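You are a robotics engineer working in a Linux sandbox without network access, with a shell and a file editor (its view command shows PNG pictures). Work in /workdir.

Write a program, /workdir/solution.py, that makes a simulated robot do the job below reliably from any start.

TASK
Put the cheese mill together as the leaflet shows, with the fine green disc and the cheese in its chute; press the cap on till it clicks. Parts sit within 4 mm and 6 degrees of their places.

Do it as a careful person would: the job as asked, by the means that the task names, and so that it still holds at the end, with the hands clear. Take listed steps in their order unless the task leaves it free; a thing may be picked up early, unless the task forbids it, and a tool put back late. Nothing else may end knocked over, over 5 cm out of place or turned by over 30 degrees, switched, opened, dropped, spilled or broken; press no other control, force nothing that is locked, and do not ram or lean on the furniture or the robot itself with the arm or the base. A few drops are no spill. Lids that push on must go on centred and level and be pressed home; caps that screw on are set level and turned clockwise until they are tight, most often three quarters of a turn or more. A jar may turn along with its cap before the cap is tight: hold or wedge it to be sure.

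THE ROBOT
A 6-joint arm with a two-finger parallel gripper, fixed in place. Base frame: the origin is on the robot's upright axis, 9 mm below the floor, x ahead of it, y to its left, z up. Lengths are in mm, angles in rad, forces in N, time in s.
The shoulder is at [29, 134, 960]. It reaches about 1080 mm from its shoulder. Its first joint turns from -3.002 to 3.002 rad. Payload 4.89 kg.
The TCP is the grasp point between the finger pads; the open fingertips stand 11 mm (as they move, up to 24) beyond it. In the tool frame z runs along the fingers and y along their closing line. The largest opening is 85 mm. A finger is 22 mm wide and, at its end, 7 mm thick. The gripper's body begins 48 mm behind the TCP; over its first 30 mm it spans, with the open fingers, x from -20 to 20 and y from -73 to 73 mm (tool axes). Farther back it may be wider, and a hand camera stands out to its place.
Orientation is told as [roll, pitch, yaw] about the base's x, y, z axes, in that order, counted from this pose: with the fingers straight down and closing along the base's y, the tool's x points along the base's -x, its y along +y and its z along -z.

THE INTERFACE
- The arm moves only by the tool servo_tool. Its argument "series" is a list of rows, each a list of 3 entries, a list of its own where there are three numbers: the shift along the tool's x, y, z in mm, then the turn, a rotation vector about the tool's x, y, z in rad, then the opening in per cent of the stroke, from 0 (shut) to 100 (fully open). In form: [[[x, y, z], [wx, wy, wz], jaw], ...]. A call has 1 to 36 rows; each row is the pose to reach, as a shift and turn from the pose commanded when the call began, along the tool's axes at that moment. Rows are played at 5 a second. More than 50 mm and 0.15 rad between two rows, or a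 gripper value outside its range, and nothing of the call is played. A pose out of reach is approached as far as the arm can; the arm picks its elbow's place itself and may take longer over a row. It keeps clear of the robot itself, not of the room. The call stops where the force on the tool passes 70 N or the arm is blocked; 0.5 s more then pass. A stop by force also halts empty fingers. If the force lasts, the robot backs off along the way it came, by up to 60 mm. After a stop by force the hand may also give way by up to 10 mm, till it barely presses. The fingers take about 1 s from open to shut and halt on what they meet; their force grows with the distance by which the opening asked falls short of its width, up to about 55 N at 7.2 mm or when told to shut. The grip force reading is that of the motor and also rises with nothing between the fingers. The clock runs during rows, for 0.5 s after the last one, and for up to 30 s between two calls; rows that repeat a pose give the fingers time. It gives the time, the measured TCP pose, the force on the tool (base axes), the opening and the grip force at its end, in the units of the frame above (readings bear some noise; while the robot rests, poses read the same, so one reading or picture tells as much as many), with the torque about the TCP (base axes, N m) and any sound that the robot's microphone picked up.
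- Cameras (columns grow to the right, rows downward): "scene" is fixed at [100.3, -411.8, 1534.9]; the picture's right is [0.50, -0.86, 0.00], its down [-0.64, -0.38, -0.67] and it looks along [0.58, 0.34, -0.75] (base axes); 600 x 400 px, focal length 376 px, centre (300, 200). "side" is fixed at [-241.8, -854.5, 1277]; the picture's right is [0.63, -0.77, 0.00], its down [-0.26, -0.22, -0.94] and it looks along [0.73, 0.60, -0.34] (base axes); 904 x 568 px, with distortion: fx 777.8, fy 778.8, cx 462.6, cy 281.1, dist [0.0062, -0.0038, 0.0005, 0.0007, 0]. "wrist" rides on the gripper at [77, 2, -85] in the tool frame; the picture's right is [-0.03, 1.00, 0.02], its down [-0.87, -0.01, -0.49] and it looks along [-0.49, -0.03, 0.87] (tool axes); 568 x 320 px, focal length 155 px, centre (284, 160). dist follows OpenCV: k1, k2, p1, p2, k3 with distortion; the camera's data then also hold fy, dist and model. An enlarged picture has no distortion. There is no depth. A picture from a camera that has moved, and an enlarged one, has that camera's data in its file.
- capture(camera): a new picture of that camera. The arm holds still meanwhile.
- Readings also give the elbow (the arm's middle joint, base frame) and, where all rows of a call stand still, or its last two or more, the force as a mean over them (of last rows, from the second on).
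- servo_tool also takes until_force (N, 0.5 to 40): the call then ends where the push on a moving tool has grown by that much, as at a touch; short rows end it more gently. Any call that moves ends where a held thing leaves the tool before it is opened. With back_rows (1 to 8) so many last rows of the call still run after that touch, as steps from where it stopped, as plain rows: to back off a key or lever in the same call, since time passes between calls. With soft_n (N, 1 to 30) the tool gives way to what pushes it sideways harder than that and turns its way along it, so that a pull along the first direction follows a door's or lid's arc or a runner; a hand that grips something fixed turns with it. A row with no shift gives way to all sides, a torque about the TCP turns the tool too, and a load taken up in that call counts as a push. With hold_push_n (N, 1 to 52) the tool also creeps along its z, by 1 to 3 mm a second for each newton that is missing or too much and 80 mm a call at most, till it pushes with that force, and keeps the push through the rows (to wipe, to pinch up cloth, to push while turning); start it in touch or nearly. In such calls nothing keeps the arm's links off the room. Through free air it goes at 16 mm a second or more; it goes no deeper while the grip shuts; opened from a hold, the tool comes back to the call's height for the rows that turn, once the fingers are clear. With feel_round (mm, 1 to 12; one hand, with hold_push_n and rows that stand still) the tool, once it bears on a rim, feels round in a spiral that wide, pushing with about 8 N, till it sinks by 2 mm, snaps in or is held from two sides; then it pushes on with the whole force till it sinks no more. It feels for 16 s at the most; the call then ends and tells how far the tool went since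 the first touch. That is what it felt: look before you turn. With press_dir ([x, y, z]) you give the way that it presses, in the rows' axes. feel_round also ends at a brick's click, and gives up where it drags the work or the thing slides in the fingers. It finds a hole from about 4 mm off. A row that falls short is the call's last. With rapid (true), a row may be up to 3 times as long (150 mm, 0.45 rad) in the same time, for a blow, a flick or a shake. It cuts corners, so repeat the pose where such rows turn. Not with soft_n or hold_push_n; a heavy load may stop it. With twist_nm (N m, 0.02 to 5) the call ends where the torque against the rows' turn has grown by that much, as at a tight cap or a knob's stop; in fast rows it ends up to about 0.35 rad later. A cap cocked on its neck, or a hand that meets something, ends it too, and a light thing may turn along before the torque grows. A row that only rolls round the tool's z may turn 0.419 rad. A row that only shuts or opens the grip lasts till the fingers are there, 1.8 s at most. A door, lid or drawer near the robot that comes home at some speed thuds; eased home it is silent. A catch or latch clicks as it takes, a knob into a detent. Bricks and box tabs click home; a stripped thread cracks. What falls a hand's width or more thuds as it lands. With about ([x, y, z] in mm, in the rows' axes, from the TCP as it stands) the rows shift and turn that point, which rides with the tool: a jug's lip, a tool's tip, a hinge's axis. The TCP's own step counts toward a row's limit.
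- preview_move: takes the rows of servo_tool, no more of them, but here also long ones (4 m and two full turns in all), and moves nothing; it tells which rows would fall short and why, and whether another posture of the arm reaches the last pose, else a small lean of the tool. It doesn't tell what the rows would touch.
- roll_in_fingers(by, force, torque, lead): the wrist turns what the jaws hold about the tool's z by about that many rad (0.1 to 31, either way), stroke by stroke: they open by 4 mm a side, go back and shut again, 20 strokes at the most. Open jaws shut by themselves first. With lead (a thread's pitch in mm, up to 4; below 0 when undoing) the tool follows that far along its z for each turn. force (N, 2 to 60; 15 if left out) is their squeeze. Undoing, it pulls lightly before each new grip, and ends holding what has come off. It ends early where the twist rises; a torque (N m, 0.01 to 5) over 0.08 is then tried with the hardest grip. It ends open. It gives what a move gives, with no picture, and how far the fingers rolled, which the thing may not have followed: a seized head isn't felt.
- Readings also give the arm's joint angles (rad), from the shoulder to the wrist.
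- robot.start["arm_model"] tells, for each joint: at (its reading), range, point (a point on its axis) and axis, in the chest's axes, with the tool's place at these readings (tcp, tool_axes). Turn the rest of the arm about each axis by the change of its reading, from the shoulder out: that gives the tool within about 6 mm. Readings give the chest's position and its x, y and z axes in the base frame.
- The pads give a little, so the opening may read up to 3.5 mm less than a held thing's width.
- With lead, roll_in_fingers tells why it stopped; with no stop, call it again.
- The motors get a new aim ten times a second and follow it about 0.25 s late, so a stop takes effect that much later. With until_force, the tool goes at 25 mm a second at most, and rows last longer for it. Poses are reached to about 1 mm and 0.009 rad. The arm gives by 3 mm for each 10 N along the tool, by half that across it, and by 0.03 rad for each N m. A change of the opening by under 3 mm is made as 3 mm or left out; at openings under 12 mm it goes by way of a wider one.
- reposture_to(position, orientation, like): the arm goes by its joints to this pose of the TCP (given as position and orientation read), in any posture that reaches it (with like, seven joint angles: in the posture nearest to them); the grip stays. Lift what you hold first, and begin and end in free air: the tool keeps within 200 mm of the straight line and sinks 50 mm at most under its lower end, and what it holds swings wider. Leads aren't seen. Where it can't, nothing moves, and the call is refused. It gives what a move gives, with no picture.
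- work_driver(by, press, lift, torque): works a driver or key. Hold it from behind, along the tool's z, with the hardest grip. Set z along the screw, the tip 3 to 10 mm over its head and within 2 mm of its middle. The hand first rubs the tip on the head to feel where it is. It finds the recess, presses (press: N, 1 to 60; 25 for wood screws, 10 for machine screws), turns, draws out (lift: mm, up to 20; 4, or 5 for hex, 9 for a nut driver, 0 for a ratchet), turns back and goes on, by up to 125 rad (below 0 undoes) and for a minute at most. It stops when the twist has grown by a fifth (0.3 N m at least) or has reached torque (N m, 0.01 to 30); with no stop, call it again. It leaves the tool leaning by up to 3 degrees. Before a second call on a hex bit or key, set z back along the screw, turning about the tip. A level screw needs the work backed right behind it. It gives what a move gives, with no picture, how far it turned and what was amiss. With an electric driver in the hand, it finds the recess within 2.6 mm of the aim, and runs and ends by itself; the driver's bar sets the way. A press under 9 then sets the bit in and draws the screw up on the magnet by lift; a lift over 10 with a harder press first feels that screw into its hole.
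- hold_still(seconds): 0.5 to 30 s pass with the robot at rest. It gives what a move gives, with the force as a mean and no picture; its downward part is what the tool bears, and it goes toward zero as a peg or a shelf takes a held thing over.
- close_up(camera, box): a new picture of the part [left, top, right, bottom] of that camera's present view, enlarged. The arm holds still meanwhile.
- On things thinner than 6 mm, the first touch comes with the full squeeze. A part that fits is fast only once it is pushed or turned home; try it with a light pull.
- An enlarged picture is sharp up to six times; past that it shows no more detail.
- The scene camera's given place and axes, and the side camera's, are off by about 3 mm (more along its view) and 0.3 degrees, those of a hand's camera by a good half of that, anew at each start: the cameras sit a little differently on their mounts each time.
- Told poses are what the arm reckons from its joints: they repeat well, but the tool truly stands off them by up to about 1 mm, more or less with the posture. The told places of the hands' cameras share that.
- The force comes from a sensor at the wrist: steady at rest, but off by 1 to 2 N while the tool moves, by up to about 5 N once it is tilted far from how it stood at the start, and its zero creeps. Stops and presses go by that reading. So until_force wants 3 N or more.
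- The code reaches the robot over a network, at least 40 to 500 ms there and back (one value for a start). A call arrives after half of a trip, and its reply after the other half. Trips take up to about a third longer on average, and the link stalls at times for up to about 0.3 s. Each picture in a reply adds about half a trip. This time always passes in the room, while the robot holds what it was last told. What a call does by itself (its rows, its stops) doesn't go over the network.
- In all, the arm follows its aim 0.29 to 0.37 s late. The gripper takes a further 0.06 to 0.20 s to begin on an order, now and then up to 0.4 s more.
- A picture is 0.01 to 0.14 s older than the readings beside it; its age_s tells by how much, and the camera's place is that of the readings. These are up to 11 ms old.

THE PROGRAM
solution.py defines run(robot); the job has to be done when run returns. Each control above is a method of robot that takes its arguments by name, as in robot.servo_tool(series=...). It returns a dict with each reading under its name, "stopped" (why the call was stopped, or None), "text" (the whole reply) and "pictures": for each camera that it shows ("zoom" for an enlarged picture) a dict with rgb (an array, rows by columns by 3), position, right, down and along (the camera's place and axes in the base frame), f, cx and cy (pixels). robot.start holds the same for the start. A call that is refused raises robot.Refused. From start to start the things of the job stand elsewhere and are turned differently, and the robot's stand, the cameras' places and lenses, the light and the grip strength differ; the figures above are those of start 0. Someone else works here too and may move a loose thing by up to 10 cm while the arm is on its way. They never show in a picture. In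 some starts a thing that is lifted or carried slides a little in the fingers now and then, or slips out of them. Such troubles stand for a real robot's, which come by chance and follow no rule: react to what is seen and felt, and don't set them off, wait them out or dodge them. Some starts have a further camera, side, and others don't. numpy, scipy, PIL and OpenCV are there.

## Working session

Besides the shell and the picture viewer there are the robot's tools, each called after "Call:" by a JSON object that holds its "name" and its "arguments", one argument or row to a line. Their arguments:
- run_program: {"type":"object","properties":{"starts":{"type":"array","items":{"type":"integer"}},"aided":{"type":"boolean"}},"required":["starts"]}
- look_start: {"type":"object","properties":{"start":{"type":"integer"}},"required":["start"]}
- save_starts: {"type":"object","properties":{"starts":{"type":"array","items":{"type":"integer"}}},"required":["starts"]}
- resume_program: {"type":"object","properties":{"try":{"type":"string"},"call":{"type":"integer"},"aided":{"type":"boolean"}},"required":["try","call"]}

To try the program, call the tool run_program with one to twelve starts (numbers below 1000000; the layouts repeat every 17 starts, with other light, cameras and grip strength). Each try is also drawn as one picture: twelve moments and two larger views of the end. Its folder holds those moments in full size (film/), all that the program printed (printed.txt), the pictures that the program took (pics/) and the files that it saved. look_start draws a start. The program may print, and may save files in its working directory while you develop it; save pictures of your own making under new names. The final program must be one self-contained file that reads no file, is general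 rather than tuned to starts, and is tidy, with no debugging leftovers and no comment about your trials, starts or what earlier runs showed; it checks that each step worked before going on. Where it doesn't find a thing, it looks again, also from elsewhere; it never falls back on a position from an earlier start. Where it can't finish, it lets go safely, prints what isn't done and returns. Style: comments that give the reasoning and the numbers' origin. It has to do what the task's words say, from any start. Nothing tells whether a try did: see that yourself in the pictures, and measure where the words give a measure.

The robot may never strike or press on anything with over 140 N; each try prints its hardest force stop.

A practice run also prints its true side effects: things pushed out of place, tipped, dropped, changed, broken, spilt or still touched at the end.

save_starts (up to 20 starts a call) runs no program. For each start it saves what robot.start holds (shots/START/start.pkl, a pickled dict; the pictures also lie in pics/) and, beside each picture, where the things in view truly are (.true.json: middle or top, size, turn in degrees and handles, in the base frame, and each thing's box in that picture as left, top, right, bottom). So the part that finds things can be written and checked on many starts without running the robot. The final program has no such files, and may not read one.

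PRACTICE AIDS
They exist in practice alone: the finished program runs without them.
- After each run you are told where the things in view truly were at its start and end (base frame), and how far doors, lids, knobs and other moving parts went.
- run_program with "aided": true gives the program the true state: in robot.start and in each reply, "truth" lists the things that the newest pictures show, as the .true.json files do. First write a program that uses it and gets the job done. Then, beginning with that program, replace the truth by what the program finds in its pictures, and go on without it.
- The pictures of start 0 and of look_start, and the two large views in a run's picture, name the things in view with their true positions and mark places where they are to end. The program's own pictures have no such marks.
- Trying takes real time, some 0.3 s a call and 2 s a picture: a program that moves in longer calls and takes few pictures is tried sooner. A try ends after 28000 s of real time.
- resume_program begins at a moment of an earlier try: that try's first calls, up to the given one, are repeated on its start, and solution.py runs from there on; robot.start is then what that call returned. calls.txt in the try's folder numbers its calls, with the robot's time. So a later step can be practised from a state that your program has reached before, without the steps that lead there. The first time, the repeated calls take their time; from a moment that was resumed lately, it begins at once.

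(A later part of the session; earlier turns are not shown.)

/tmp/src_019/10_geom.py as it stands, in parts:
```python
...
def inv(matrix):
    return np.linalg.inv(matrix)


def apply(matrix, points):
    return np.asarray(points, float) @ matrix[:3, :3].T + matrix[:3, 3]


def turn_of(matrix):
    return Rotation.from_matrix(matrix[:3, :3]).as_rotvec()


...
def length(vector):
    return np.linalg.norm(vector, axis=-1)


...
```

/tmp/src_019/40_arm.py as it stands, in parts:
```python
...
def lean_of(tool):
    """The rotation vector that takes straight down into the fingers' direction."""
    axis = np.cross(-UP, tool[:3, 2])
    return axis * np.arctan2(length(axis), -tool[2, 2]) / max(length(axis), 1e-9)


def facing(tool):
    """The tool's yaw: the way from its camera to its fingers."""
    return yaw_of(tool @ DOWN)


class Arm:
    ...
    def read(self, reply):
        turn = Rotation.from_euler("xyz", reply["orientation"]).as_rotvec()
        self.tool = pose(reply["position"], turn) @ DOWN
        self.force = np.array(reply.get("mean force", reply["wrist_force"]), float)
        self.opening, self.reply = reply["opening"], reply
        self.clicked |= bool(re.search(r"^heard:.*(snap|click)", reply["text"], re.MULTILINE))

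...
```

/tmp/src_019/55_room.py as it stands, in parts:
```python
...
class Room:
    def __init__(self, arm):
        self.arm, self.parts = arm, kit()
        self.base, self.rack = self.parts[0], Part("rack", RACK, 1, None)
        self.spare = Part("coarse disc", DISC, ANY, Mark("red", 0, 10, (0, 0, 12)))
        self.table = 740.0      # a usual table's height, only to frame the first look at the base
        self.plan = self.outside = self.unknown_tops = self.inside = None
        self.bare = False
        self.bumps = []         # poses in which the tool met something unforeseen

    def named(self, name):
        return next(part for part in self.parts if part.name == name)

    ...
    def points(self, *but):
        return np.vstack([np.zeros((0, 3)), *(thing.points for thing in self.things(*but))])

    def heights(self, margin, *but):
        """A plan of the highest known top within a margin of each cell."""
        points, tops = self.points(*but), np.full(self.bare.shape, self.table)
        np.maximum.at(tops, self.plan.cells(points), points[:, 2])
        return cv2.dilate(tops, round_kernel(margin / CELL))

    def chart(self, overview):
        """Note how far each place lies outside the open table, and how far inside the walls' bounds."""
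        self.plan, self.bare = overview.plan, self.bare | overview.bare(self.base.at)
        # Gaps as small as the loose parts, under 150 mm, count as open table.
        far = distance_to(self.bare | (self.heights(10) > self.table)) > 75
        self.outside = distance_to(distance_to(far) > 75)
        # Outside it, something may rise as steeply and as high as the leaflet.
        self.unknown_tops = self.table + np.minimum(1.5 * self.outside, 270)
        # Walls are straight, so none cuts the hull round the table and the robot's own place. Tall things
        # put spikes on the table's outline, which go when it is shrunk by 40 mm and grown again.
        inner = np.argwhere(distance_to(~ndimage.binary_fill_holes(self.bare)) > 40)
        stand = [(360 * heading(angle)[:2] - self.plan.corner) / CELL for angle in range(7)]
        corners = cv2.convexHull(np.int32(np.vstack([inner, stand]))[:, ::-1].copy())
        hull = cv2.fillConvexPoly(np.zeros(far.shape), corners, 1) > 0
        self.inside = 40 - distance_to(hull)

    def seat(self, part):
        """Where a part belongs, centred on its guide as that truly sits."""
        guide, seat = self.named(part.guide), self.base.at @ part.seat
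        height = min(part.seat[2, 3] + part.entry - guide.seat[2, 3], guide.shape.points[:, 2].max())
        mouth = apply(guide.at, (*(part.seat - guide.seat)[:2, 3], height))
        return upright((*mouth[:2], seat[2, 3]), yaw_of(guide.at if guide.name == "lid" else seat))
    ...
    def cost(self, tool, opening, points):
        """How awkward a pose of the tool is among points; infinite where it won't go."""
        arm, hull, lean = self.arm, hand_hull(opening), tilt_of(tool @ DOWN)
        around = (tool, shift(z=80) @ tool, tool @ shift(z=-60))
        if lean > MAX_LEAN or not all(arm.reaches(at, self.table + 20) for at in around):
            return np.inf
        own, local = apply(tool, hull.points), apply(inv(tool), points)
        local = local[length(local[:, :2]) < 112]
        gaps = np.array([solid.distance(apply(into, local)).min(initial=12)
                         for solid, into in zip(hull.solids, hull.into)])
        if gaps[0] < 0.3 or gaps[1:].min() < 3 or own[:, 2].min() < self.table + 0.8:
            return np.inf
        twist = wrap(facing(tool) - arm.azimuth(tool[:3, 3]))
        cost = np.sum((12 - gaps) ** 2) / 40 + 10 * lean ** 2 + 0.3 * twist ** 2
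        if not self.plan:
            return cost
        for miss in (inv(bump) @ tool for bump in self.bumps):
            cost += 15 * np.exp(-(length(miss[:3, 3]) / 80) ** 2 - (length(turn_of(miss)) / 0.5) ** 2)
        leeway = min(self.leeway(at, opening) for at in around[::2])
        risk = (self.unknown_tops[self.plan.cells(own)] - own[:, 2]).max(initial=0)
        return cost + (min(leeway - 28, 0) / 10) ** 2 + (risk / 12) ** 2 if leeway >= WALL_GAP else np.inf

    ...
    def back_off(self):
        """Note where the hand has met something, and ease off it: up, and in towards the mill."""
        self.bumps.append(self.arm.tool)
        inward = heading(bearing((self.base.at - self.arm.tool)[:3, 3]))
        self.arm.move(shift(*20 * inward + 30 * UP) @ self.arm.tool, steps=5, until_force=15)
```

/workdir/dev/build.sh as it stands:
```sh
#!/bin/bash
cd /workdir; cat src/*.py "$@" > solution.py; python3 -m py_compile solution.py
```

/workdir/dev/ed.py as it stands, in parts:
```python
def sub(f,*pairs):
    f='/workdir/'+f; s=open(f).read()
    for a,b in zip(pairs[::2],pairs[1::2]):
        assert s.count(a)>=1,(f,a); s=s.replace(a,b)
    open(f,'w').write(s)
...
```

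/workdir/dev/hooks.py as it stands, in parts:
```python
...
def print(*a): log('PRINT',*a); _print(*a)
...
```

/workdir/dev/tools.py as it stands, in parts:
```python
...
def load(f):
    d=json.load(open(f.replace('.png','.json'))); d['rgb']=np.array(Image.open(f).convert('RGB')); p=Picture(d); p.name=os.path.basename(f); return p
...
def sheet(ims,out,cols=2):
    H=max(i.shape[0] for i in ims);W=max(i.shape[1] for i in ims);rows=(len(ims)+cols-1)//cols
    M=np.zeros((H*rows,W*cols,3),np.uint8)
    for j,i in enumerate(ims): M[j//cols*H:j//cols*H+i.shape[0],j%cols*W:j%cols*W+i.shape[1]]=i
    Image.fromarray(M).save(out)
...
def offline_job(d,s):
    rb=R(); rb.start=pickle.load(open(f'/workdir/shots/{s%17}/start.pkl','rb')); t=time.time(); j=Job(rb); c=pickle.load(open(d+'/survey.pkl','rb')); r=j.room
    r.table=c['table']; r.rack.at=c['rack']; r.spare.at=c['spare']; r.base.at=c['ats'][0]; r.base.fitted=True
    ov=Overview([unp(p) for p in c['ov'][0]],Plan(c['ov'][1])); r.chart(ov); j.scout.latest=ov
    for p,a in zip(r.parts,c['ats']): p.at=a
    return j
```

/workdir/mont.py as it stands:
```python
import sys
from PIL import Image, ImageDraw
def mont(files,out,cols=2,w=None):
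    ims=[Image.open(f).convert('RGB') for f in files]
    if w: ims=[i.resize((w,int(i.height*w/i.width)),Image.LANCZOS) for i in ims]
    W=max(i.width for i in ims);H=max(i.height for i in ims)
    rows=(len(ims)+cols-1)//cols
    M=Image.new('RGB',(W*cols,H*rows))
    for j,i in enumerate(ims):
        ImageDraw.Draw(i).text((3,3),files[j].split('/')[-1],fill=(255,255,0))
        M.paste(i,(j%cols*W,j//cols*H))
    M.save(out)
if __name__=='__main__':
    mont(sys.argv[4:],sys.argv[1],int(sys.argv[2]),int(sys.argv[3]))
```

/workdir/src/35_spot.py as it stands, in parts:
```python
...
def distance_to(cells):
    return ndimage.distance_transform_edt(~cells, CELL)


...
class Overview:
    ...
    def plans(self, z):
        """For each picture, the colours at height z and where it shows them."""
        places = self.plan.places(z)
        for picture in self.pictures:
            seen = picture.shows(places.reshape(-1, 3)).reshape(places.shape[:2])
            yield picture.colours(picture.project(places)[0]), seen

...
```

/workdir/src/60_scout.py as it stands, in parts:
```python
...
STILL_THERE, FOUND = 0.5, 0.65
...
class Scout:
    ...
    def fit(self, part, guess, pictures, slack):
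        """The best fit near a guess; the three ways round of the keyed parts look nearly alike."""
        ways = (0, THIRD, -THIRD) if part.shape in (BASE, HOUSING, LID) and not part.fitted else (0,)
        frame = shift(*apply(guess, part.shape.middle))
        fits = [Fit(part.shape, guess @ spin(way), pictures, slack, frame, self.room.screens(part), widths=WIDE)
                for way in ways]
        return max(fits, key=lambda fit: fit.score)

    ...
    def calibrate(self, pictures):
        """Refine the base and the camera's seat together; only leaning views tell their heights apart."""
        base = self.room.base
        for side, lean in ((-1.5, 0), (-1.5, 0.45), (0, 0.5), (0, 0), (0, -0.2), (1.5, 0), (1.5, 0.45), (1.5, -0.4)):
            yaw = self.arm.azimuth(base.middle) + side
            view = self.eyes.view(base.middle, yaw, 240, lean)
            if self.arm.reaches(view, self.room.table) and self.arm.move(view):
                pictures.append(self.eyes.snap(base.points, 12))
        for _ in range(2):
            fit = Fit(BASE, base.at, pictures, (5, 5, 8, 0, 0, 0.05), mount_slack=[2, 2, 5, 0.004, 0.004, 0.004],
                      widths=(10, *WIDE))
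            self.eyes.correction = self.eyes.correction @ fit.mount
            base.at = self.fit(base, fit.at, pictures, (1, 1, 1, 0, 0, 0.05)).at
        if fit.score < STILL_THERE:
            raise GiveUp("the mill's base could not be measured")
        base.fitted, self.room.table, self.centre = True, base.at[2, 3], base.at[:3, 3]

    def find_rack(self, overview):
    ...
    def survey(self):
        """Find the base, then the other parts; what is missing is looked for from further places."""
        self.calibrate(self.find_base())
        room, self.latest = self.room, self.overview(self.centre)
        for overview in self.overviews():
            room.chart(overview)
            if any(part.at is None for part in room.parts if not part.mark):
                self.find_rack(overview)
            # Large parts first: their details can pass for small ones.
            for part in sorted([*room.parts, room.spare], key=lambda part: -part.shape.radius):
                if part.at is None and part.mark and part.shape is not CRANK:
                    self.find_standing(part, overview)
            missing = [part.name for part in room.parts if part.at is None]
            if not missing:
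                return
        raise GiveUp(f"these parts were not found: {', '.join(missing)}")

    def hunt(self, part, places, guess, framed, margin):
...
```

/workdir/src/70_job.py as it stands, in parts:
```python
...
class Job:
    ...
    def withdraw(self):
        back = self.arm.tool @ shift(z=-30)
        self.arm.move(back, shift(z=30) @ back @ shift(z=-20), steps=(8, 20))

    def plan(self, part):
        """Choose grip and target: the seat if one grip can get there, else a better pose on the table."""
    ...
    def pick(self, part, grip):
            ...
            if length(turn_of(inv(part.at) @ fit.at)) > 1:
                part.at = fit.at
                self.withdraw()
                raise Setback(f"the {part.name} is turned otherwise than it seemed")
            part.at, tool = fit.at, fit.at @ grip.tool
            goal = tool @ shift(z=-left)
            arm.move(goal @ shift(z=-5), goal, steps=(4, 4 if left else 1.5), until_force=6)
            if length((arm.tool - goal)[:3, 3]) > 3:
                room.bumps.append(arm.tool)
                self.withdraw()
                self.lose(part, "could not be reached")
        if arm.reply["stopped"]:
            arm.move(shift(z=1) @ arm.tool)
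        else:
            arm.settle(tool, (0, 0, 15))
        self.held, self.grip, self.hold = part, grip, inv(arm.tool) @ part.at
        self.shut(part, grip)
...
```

```bash
cd /workdir && sed -n '/crank was put down/,$p' runs/020_start32/log.txt | grep -v -E " hunt | changes " | cut -c1-200 | head -24; echo; sed -n '/pusher was put down/,/PLAN crank/p' runs/020_start28/log.txt | grep -v -E " changes " | cut -c1-200 | head -50
```

```text
1647 #738 PRINT Setback: the crank was put down to be taken anew.
1670 #750 FIND crank
1716 #766 FOUND crank mid [ 419.9 -472.2 740.5] tilt 89 yaw 89 TRUTH [([418.0, -472.0, 742.0], 90, 90.0)]
1716 #766 PLAN crank seat mid [ 419.9 -472.2 740.5] tilt 89 yaw 89 grip [ 0. 16.8 44.8] w 20 lean 44 45 cost 1.2 7.2 lee 40 cpu 0
1730 #770 fit pick crank 0.16 330 [-1.3 0. -0.5] [ 0. -0.7 -0. ] v114
1733 #771 PRINT Setback: the crank is not where it was.
1756 #783 FIND crank
1826 #806 FOUND crank mid [ 397. -569.1 740.6] tilt 89 yaw 87 TRUTH [([396.0, -568.0, 742.0], 90, 89.0)]
1826 #806 PLAN crank seat mid [ 397. -569.1 740.6] tilt 89 yaw 87 grip [ 0. 16.8 44.8] w 20 lean 44 45 cost 1.2 7.1 lee 40 cpu 0
1840 #809 fit pick crank 0.44 330 [ 0.5 1.1 -1.6] [0.2 0.4 0.2] v119
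1843 #810 PRINT Setback: the crank is not where it was.
1866 #822 FIND crank
2407 #996 FOUND crank mid [ 397. -568.9 740.6] tilt 90 yaw 87 TRUTH [([396.0, -568.0, 742.0], 90, 89.0)]
2407 #996 PLAN crank seat mid [ 397. -568.9 740.6] tilt 90 yaw 87 grip [ 0. 16.8 44.8] w 20 lean 45 45 cost 1.2 7.2 lee 40 cpu 0
2421 #999 fit pick crank 0.43 331 [ 0.4 1. -1.7] [0. 0.5 0.1] v141
2424 #1000 PRINT Setback: the crank is not where it was.
2447 #1012 FIND crank
2993 #1188 FOUND crank mid [ 397. -568.9 740.7] tilt 90 yaw 87 TRUTH [([396.0, -568.0, 742.0], 90, 89.0)]
2993 #1188 PLAN crank seat mid [ 397. -568.9 740.7] tilt 90 yaw 87 grip [ 0. 16.8 44.8] w 20 lean 45 45 cost 1.2 7.2 lee 40 cpu 0
3008 #1191 fit pick crank 0.43 330 [ 0.3 0.7 -1.8] [0. 0.4 0.2] v163
3010 #1192 PRINT Setback: the crank is not where it was.
3034 #1204 FIND crank
3657 #1401 FOUND crank mid [ 397. -569. 741.] tilt 89 yaw 87 TRUTH [([396.0, -568.0, 742.0], 90, 89.0)]
3657 #1401 PLAN crank seat mid [ 397. -569. 741.] tilt 89 yaw 87 grip [ 0. 16.8 44.8] w 20 lean 44 45 cost 1.2 7.1 lee 40 cpu 0

1511 #658 PRINT Setback: the pusher was put down to be taken anew.
1535 #670 FIND pusher
1557 #677 hunt [ 560. -246. 754.] 343 -> 0.80 550 mid [ 561.4 -247.6 753.9] tilt 82 yaw 46 rests True rate 0.81 chg 1.00 3 v106
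1582 #684 hunt [ 559. -245. 754.] 343 -> 0.82 508 mid [ 561.3 -247.6 753.7] tilt 83 yaw 46 rests True rate 0.85 chg 1.00 3 v107
1582 #686 FOUND pusher mid [ 561.3 -247.6 753.7] tilt 83 yaw 46 TRUTH [([562.0, -248.0, 753.0], 82, -134.0)]
1582 #686 PLAN pusher seat mid [ 561.3 -247.6 753.7] tilt 83 yaw -44 grip [16.3 0. 46.3] w 30 lean 38 45 cost 8.0 4.4 lee 40 cpu 0
1594 #689 fit pick pusher 0.12 138 [-0.1 0.1 0.6] [-1. -0. -0.1] v109
1597 #690 PRINT Setback: the pusher is not where it was.
1620 #702 FIND pusher
1642 #709 hunt [ 559. -245. 754.] 343 -> 0.13 421 mid [ 579.6 -206.6 762.4] tilt 105 yaw 101 rests True rate 0.06 chg 0.71 3 v110
1667 #716 hunt [ 548. -199. 751.] 1375 -> 0.91 514 mid [ 531. -162.4 753.5] tilt 83 yaw -36 rests True rate 0.84 chg 1.00 3 v111
1692 #723 hunt [ 528. -161. 754.] 343 -> 0.80 506 mid [ 530.9 -162.6 753.5] tilt 84 yaw 144 rests True rate 0.85 chg 1.00 3 v112
1692 #725 FOUND pusher mid [ 530.9 -162.6 753.5] tilt 84 yaw 144 TRUTH [([531.0, -163.0, 753.0], 82, -126.0)]
1692 #725 PLAN pusher seat mid [ 530.9 -162.6 753.5] tilt 84 yaw -36 grip [16.3 0. 46.3] w 30 lean 39 45 cost 8.0 4.5 lee 40 cpu 0
1702 #727 fit pick pusher 0.79 140 [-0.4 0. -0.6] [0.1 0.4 0.1] v114
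1706 #729 fit pick pusher 0.72 109 [0.2 0.8 0.9] [1.1 0.1 0.1] v115
1720 #736 hold True [-3.8 0.4 3.1] [-0. 11.8 0.1] 30.1 92.5 [0.78, 0.81, 0.83] v116
1728 #739 hold True [-4.6 0.4 8.3] [-0.2 -2. 0.3] 30.1 92.2 [0.53, 0.76, 0.81] v117
1728 #740 mill True [-0. 0.3 -0. ] [-0. 0. 0.] 0.83
1765 #755 fit check_seat pusher 0.36 202 [0. 0.2 1.8] [-1.7 -0.5 1.9] v118
1765 #755 PRINT Setback: the pusher does not sit on its seat.
1789 #768 FIND pusher
1810 #775 hunt [592. 81. 909.] 343 -> 0.84 573 mid [593.3 78.3 914.9] tilt 59 yaw 39 rests True rate 0.69 chg 1.00 3 v119
1836 #782 hunt [593. 76. 917.] 343 -> 0.85 578 mid [593.4 78.4 914.6] tilt 59 yaw -141 rests True rate 0.70 chg 1.00 3 v120
1836 #784 FOUND pusher mid [593.4 78.4 914.6] tilt 59 yaw -141 TRUTH [([594.0, 78.0, 914.0], 60, -35.0)]
1836 #784 PLAN pusher seat mid [593.4 78.4 914.6] tilt 59 yaw -141 grip [-7.7 0. 48.5] w 30 lean 42 23 cost 1.0 7.3 lee 40 cpu 0
1853 #788 fit pick pusher 0.87 159 [ 0.2 0.4 -0.2] [-0.3 -0.1 0. ] v122
1855 #790 fit pick pusher 0.89 159 [ 0.1 -0.1 0.1] [-0.2 -0.1 -0.1] v123
1870 #798 hold True [-0.1 -0.2 -0.1] [0. 0. 0.3] 30.1 92.5 [0.83, 0.86, 0.86] v124
1878 #801 hold True [0.1 0.2 0. ] [ 0.4 -0.2 -0. ] 30.1 92.5 [0.82, 0.82, 0.82] v125
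1878 #802 mill True [ 0.4 -0.4 0.2] [-0. 0. 0.1] 0.78
1891 #809 stop sink [ 0.2 -0.6 18.8] [ 0.3 -0.2 90.1] [-0.2 -1.5 0.1] 30.1 row 9: the force on the tool changed by as m
1922 #823 fit check_seat pusher 0.86 194 [-0.1 -0.8 -1.4] [ 1.6 -0.1 -0.1] v126
1947 #836 PLAN crank seat mid [885.4 310.3 805.3] tilt 3 yaw -29 grip [ 0. 0. 71.8] w 20 lean 3 0 cost 1.1 0.3 lee 24 cpu 0
```

```bash
cd /workdir && grep -E "^(17|18|19)[0-9][0-9] .* hunt " runs/020_start32/log.txt | cut -c1-170 | head -8; python3 mont.py /tmp/m.png 2 700 runs/020_start32/v119* runs/020_start32/v117* runs/020_start28/v116* runs/020_start28/v117*
```

```text
1716 #764 hunt [ 430. -471. 741.] 343 -> 0.73 1001 mid [ 419.9 -472.2 740.5] tilt 89 yaw 89 rests True rate 0.71 chg 1.00 3 v112
1777 #790 hunt [ 430. -471. 741.] 343 -> 0.33 900 mid [ 420. -538.3 761.9] tilt 114 yaw -57 rests False rate 0.24 chg 0.99 3 v115
1801 #797 hunt [ 415. -510. 761.] 5894 -> 0.77 987 mid [ 397. -569. 740.5] tilt 89 yaw 87 rests True rate 0.67 chg 1.00 3 v116
1826 #804 hunt [ 407. -568. 741.] 343 -> 0.73 986 mid [ 397. -569.1 740.6] tilt 89 yaw 87 rests True rate 0.70 chg 1.00 3 v117
1887 #829 hunt [ 407. -568. 741.] 343 -> 0.74 979 mid [ 397. -568.8 740.6] tilt 89 yaw 87 rests True rate 0.68 chg 0.03 3 v120
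1912 #836 hunt [ 407. -568. 741.] 343 -> 0.70 992 mid [ 397. -569.1 740.2] tilt 90 yaw 87 rests True rate 0.68 chg 0.03 3 v121
1938 #844 hunt [ 232. -556. 762.] 913 -> 0.77 647 mid [ 397.1 -569.8 740.4] tilt 89 yaw 88 rests True rate 0.62 chg 0.03 3 v122
1962 #851 hunt [ 407. -569. 740.] 343 -> 0.75 986 mid [ 397. -568.9 740.6] tilt 90 yaw 87 rests True rate 0.70 chg 0.03 3 v123
```

View /tmp/m.png

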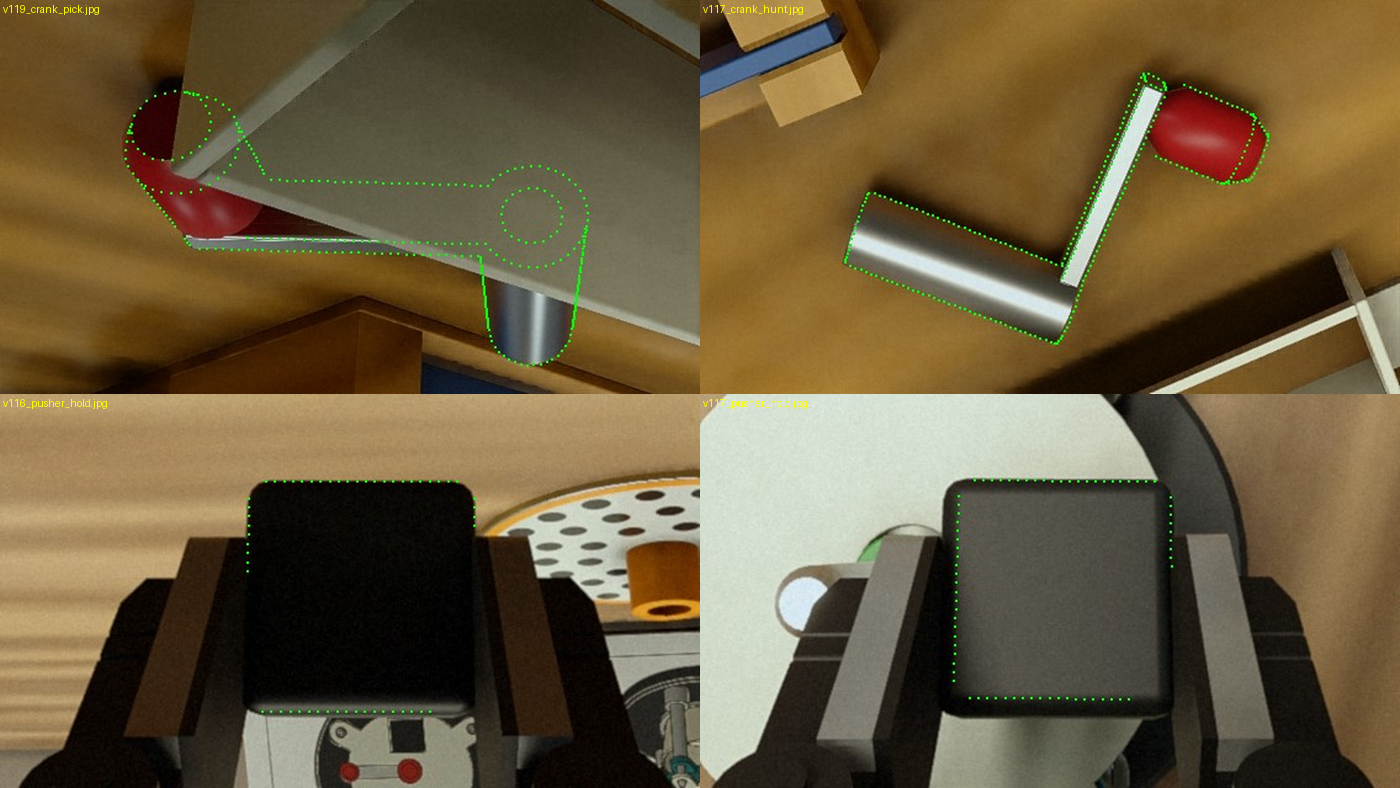

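```bash
cd /workdir && cat > /tmp/e2.py <<'EOF'
exec(open('/workdir/dev/ed.py').read())
sub('src/55_room.py',
'''        self.plan = self.outside = self.unknown_tops = self.inside = None
        self.bare = False
        self.bumps = []         # poses in which the tool met something unforeseen
''','''        self.plan = self.outside = self.unknown_tops = self.inside = self.clutter = None
        self.bare = False
        self.shunned = []       # poses in which the tool was stopped or saw nothing, each with a range in mm
''',
'''        self.inside = 40 - distance_to(hull)
''','''        self.inside = 40 - distance_to(hull)
        self.note_clutter()

    def note_clutter(self):
        """Note, with 15 mm to spare, where something over 10 mm wide is neither bare table nor known."""
        self.clutter = distance_to(distance_to(self.bare | (self.heights(25) > self.table)) > 5) < 20
''',
'''        for miss in (inv(bump) @ tool for bump in self.bumps):
            cost += 15 * np.exp(-(length(miss[:3, 3]) / 80) ** 2 - (length(turn_of(miss)) / 0.5) ** 2)
        leeway = min(self.leeway(at, opening) for at in around[::2])
        risk = (self.unknown_tops[self.plan.cells(own)] - own[:, 2]).max(initial=0)
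''','''        for shunned, span in self.shunned:
            miss = inv(shunned) @ tool
            cost += 15 * np.exp(-(length(miss[:3, 3]) / span) ** 2 - (length(turn_of(miss)) / 0.5) ** 2)
        leeway, cells = min(self.leeway(at, opening) for at in around[::2]), self.plan.cells(own)
        # Clutter is taken to be 60 mm tall. The fingers may come beside it, as their part lies there too.
        clutter = self.table + 60 * (self.clutter[cells] & (hull.points[:, 2] < -45))
        risk = (np.maximum(self.unknown_tops[cells], clutter) - own[:, 2]).max(initial=0)
''',
'self.bumps.append(self.arm.tool)','self.shunned.append((self.arm.tool, 80))')
sub('src/60_scout.py',
'''            if not missing:
                return
''','''            if not missing:
                room.note_clutter()
                return
''')
sub('src/70_job.py',
'''            if fit.score < STILL_THERE:
                self.withdraw()
''','''            if fit.score < STILL_THERE:
                room.shunned.append((tool, 20))
                self.withdraw()
''',
'room.bumps.append(arm.tool)','room.shunned.append((arm.tool, 80))')
EOF
grep -c "note_clutter" src/55_room.py; python3 /tmp/e2.py; grep -n bumps src/* dev/*.py; cat > /tmp/t.py <<'EOF'
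exec(open('/workdir/dev/tools.py').read())
ims=[]
for d,s in (('020_start32',32),('020_start25',25),('020_start27',27),('020_start28',28),('019_start23',23),('019_start31',31)):
    j=offline_job('/workdir/runs/'+d,s); r=j.room; r.note_clutter()
    pl=list(j.scout.latest.plans(r.table)); im=sum(c*s[...,None] for c,s in pl)/np.maximum(sum(s*1 for c,s in pl),1)[...,None]
    im[r.clutter^ndimage.binary_erosion(r.clutter)]=(0,255,0); ims.append(np.uint8(np.clip(im,0,255))[::-1,::-1])
    if s==32:
        fs=sorted(glob.glob('/workdir/runs/'+d+'/case*.pkl')); c=pickle.load(open(fs[-1],'rb'))
        for p,a,f in zip(r.parts,c['ats'],c['fitted']): p.at,p.fitted=a,f
        cr=r.named('crank'); cr.at=c['lost']
        for k in range(3):
            g,a,b,seat=j.plan(cr); t=a@g.tool
            print(seat,g.tool[:3,3],g.width,np.degrees(lean_of(t)),np.degrees(facing(t)),r.cost(t,g.opening,r.points(cr)),'camera',apply(t,(77,0,-85))); r.shunned.append((t,20))
sheet(ims,'/tmp/m.png',3)
EOF
python3 /tmp/t.py
```

```text
0
True [ 0.    19.763 41.205] 20 [-0.625 33.325  0.   ] 178.24217408140547 7.2914441233749105 camera [ 504.25  -597.237  789.995]
True [ 0.    19.763 41.205] 20 [-0.625 33.325  0.   ] 178.24217408140547 22.291444123374912 camera [ 504.25  -597.237  789.995]
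True [ 0.    19.763 41.205] 20 [-0.625 33.325  0.   ] 178.24217408140547 37.29144412337491 camera [ 504.25  -597.237  789.995]
```

View /tmp/m.png

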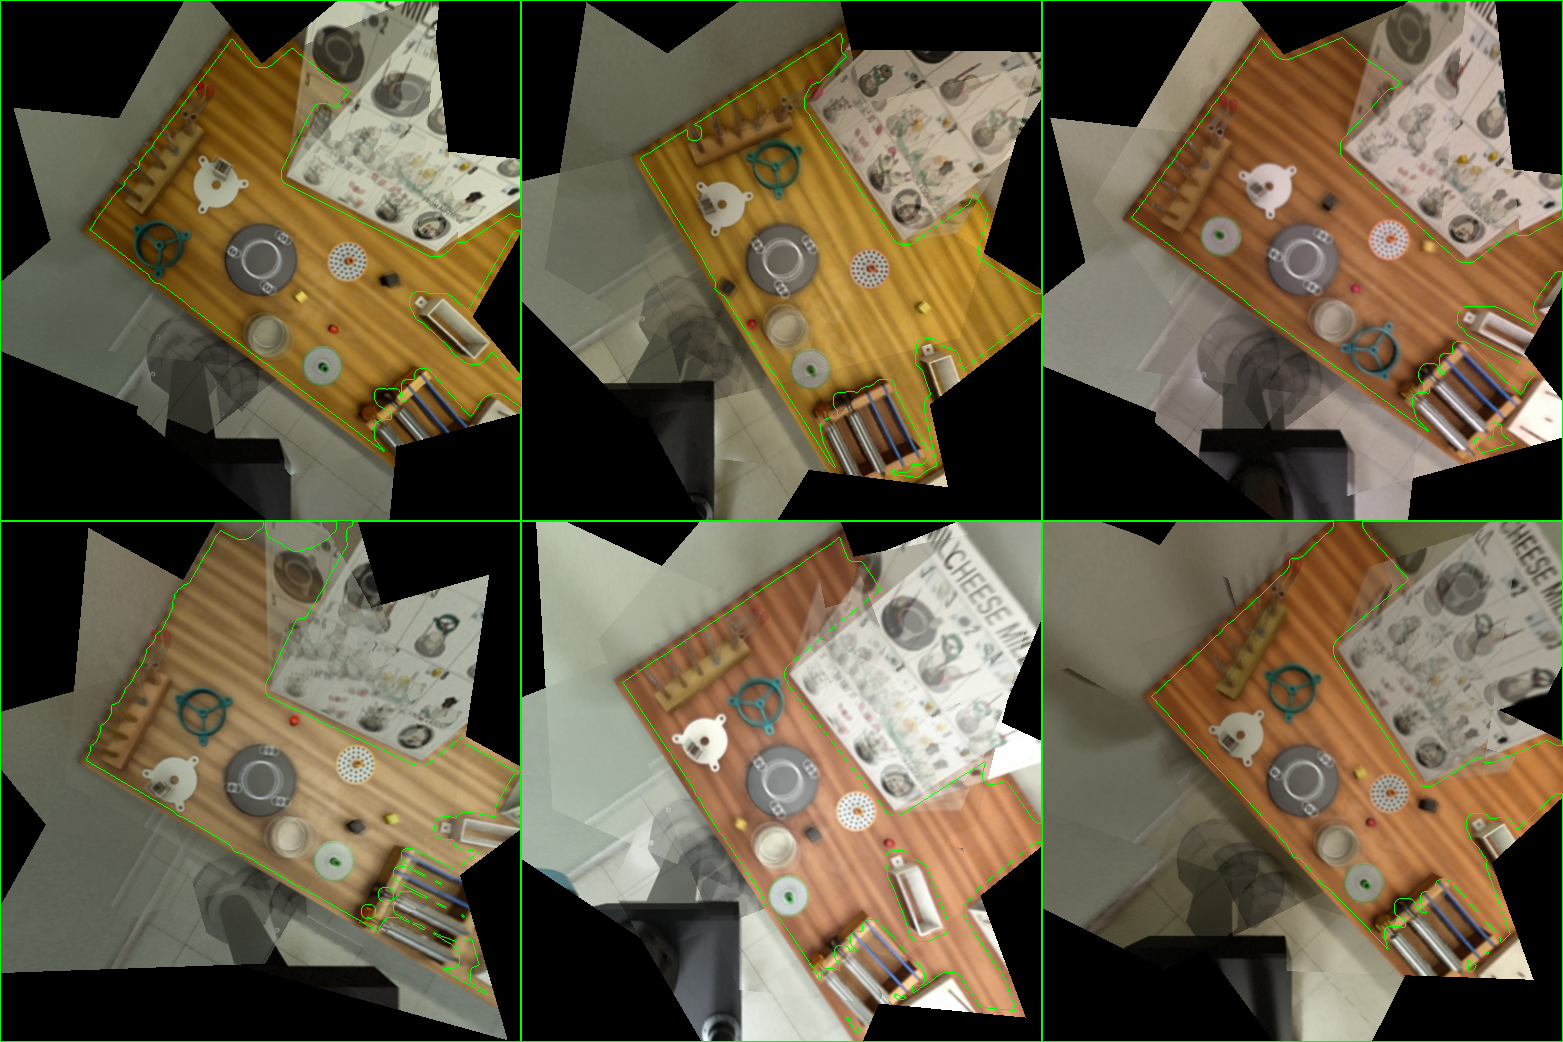

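```bash
cd /workdir && sed -i 's/cost += 15 \* np.exp/cost += 25 * np.exp/' src/55_room.py; ls shots | tr '\n' ' '; python3 - <<'EOF'
import json,glob,collections
S=collections.defaultdict(set)
for f in glob.glob('/workdir/shots/*/pics/*.true.json'):
    d=json.load(open(f)); L=d if isinstance(d,list) else d.get('things',d)
    for t in L: S[t['name']].add(tuple(t['size']))
for k,v in S.items(): print(k,len(v),sorted(v)[0],sorted(v)[-1])
EOF
dev/build.sh; awk 'length>110' solution.py | wc -l; python3 -m pyflakes solution.py 2>&1 | head
```

```text
0 1 10 11 12 13 14 15 16 2 3 4 5 6 7 8 9 cheese mill base 1 (176.0, 176.0, 38.0) (176.0, 176.0, 38.0)
mill leg 1 (14.0, 14.0, 119.0) (14.0, 14.0, 119.0)
catch cup 1 (94.0, 92.0, 48.0) (94.0, 92.0, 48.0)
mill housing 1 (139.0, 136.0, 22.0) (139.0, 136.0, 22.0)
mill spindle 1 (22.0, 22.0, 108.0) (22.0, 22.0, 108.0)
fine shredding disc 1 (100.0, 100.0, 18.0) (100.0, 100.0, 18.0)
mill lid 1 (140.0, 136.0, 36.0) (140.0, 136.0, 36.0)
cheese cube 1 (22.0, 22.0, 22.0) (22.0, 22.0, 22.0)
cheese pusher 1 (30.0, 30.0, 36.0) (30.0, 30.0, 36.0)
mill crank 1 (74.0, 20.0, 88.0) (74.0, 20.0, 88.0)
spindle cap 1 (22.0, 22.0, 17.0) (22.0, 22.0, 17.0)
parts block 1 (250.0, 50.0, 52.0) (250.0, 50.0, 52.0)
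idler roller 5 (32.0, 32.0, 202.0) (34.0, 34.0, 218.0)
scraper strip 4 (184.0, 5.0, 28.0) (199.0, 5.0, 30.0)
drive roller 4 (32.0, 32.0, 219.0) (34.0, 34.0, 236.0)
roller rest 1 (198.0, 200.0, 39.0) (198.0, 200.0, 39.0)
coarse shredding disc 1 (100.0, 100.0, 18.0) (100.0, 100.0, 18.0)
cheese mill leaflet 3 (396.0, 182.0, 250.0) (415.0, 191.0, 262.0)
27
python3.13: No module named pyflakes
```

Call:
{"name": "save_starts", "arguments": {
  "starts": [900001,812345,734567,650003,512399,430077,333331,271828]
}}

```text
shots/900001: start.pkl, pics/000_scene.true.json, pics/000_wrist.true.json, pics/000_side.true.json
shots/812345: start.pkl, pics/000_scene.true.json, pics/000_wrist.true.json, pics/000_side.true.json
shots/734567: start.pkl, pics/000_scene.true.json, pics/000_wrist.true.json, pics/000_side.true.json
shots/650003: start.pkl, pics/000_scene.true.json, pics/000_wrist.true.json, pics/000_side.true.json
shots/512399: start.pkl, pics/000_scene.true.json, pics/000_wrist.true.json, pics/000_side.true.json
shots/430077: start.pkl, pics/000_scene.true.json, pics/000_wrist.true.json, pics/000_side.true.json
shots/333331: start.pkl, pics/000_scene.true.json, pics/000_wrist.true.json, pics/000_side.true.json
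shots/271828: start.pkl, pics/000_scene.true.json, pics/000_wrist.true.json, pics/000_side.true.json
```

```bash
cd /workdir && for f in src/*.py; do awk -v f=$f 'length>110 {print f":"FNR": "$0}' $f; done
```

```text
src/10_geom.py:248:         """Points and tangents of the edges that show: none where solids join flush, or black lies on black."""
src/20_parts.py:31: LEG = Shape(1.2, Round(0, 86, 6.95), Round(86, 115, 3.95, edges="bs"), Round(115, 119, (3.95, 2.2), edges="ts"))
src/20_parts.py:34: SPINDLE = Shape(1.2, Round(0, 16, 4.95, edges="bs"), Round(16, 20.2, 10.95), Round(20.2, 106, 4.95, edges="bs"),
src/32_search.py:34:             half = normals[:, ::-1] * (0.5, -0.5) * shape.step * picture.f / picture.project(points)[1][:, None]
src/32_search.py:35:             cv2.polylines(clear, list(np.int32(np.rint(np.stack([pixels - half, pixels + half], 1)))), False, 0, 4)
src/32_search.py:54:                 u, v = (points[..., k] / depth * float(picture.f) + float(picture.centre[k] + 0.5) for k in (0, 1))
src/32_search.py:55:                 way = np.rint(np.arctan2(u[:, :64] - u[:, 64:], v[:, 64:] - v[:, :64]) * (8 / np.pi)).astype(int) & 7
src/45_kit.py:54:     def __init__(self, name, shape, ways, mark, seat=(0, 0, 0), guide="base", entry=0, grips=(), drop=0, lying=None):
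src/45_kit.py:66:         return [0.0] if len(self.turns) == ANY else ticks(0, 2 * np.pi / len(self.turns), step / self.shape.radius)[1:]
src/45_kit.py:72:             at = min((at @ shift(*CHEESE.middle) @ face @ shift(*-CHEESE.middle) for face in faces), key=tilt_of)
src/45_kit.py:100:     chute = [grip for yaw in (0, np.pi / 2) for grip in pinches(upright((*CHUTE, 20), yaw), 32, (16, 16), depths=(6, 0))]
src/45_kit.py:101:     tube = [grip for yaw in (0, np.pi / 2) for grip in pinches(upright((0, 0, 30), yaw), 20, (0, 30), (18, -2))]
src/45_kit.py:122:         Part("crank", CRANK, 1, Mark("red", 0, 9, (55, 0, 78)), (0, 0, 139.5), "spindle", 70, tube, lying=np.pi / 2),
src/60_scout.py:82:         fits = [Fit(part.shape, guess @ spin(way), pictures, slack, frame, self.room.screens(part), widths=WIDE)
src/60_scout.py:92:         red, green, _ = np.median([picture.colours(picture.project(hub)[0]) for picture in pictures], (0, 1, 2))
src/60_scout.py:134:                     fit = self.standing(base, shift(*place - base.mark.at), place, pictures, 15, (10, 10, 20, 0, 0, 0.1))
src/60_scout.py:143:         for side, lean in ((-1.5, 0), (-1.5, 0.45), (0, 0.5), (0, 0), (0, -0.2), (1.5, 0), (1.5, 0.45), (1.5, -0.4)):
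src/60_scout.py:149:             fit = Fit(BASE, base.at, pictures, (5, 5, 8, 0, 0, 0.05), mount_slack=[2, 2, 5, 0.004, 0.004, 0.004],
src/70_job.py:6: PECKS = [np.zeros(3)] + [radius * heading(2.4 * k) for radius, count in ((0.9, 5), (1.8, 8)) for k in range(count)]
src/70_job.py:14:         self.held = self.grip = self.hold = None    # the part in the fingers, and its pose in the tool's frame
src/70_job.py:61:         back = max(36 - apply(inv(tool), part.points)[:, 2].min(), 24 + (room.table + 62 - tool[2, 3]) / -tool[2, 2])
src/70_job.py:177:             self.carry(*[shift(z=z - now) @ arm.tool for z, _ in legs], steps=[step for _, step in legs], until_force=5)
src/70_job.py:209:         self.carry(*[shift(z=z) @ target @ inv(self.hold) for z in (18, 6, -5)], steps=(4, 4, 1), until_force=4)
src/70_job.py:215:         rest = max((rest @ turn for rest in self.held.rests for turn in self.held.turns), key=lambda rest: rest[2, :3] @ at[2, :3])
src/70_job.py:218:                           key=lambda target: min(self.room.cost(target @ inv(self.hold), self.grip.opening, points), 99)
src/70_job.py:226:         tool = min((upright(top, yaw) @ DOWN for yaw in np.arange(12) * np.pi / 6), key=lambda t: room.cost(t, 0, points))
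src/70_job.py:315:         print(f"Not finished: {reason}. Not fitted: {missing}. Cap clicked: {'yes' if job.arm.clicked else 'no'}.")
```

```bash
cd /workdir && python3 - <<'EOF'
import json,glob,collections
from PIL import Image
S=collections.defaultdict(set); ims=[]
for f in sorted(glob.glob('/workdir/shots/??????/pics/*.true.json')):
    d=json.load(open(f)); L=d if isinstance(d,list) else d.get('things',d)
    for t in L:
        S[t['name']].add(tuple(t['size']))
        if t['name']=='cheese mill leaflet' and 'scene' in f:
            b=t['box']; ims.append(Image.open(f.replace('.true.json','.png')).crop((b[0]-5,b[1]-5,b[2]+5,b[3]+5)).resize((400,400),Image.LANCZOS))
print({k:len(v) for k,v in S.items()},len(ims))
M=Image.new('RGB',(1600,800))
for i,im in enumerate(ims[:8]): M.paste(im,(i%4*400,i//4*400))
M.save('/tmp/m.png')
EOF
```

```text
{'cheese mill base': 1, 'mill leg': 1, 'catch cup': 1, 'mill housing': 1, 'mill spindle': 1, 'fine shredding disc': 1, 'mill lid': 1, 'cheese cube': 1, 'cheese pusher': 1, 'mill crank': 1, 'spindle cap': 1, 'coarse shredding disc': 1, 'drive roller': 1, 'idler roller': 1, 'roller rest': 1, 'parts block': 1, 'cheese mill leaflet': 1, 'scraper strip': 1} 1
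```

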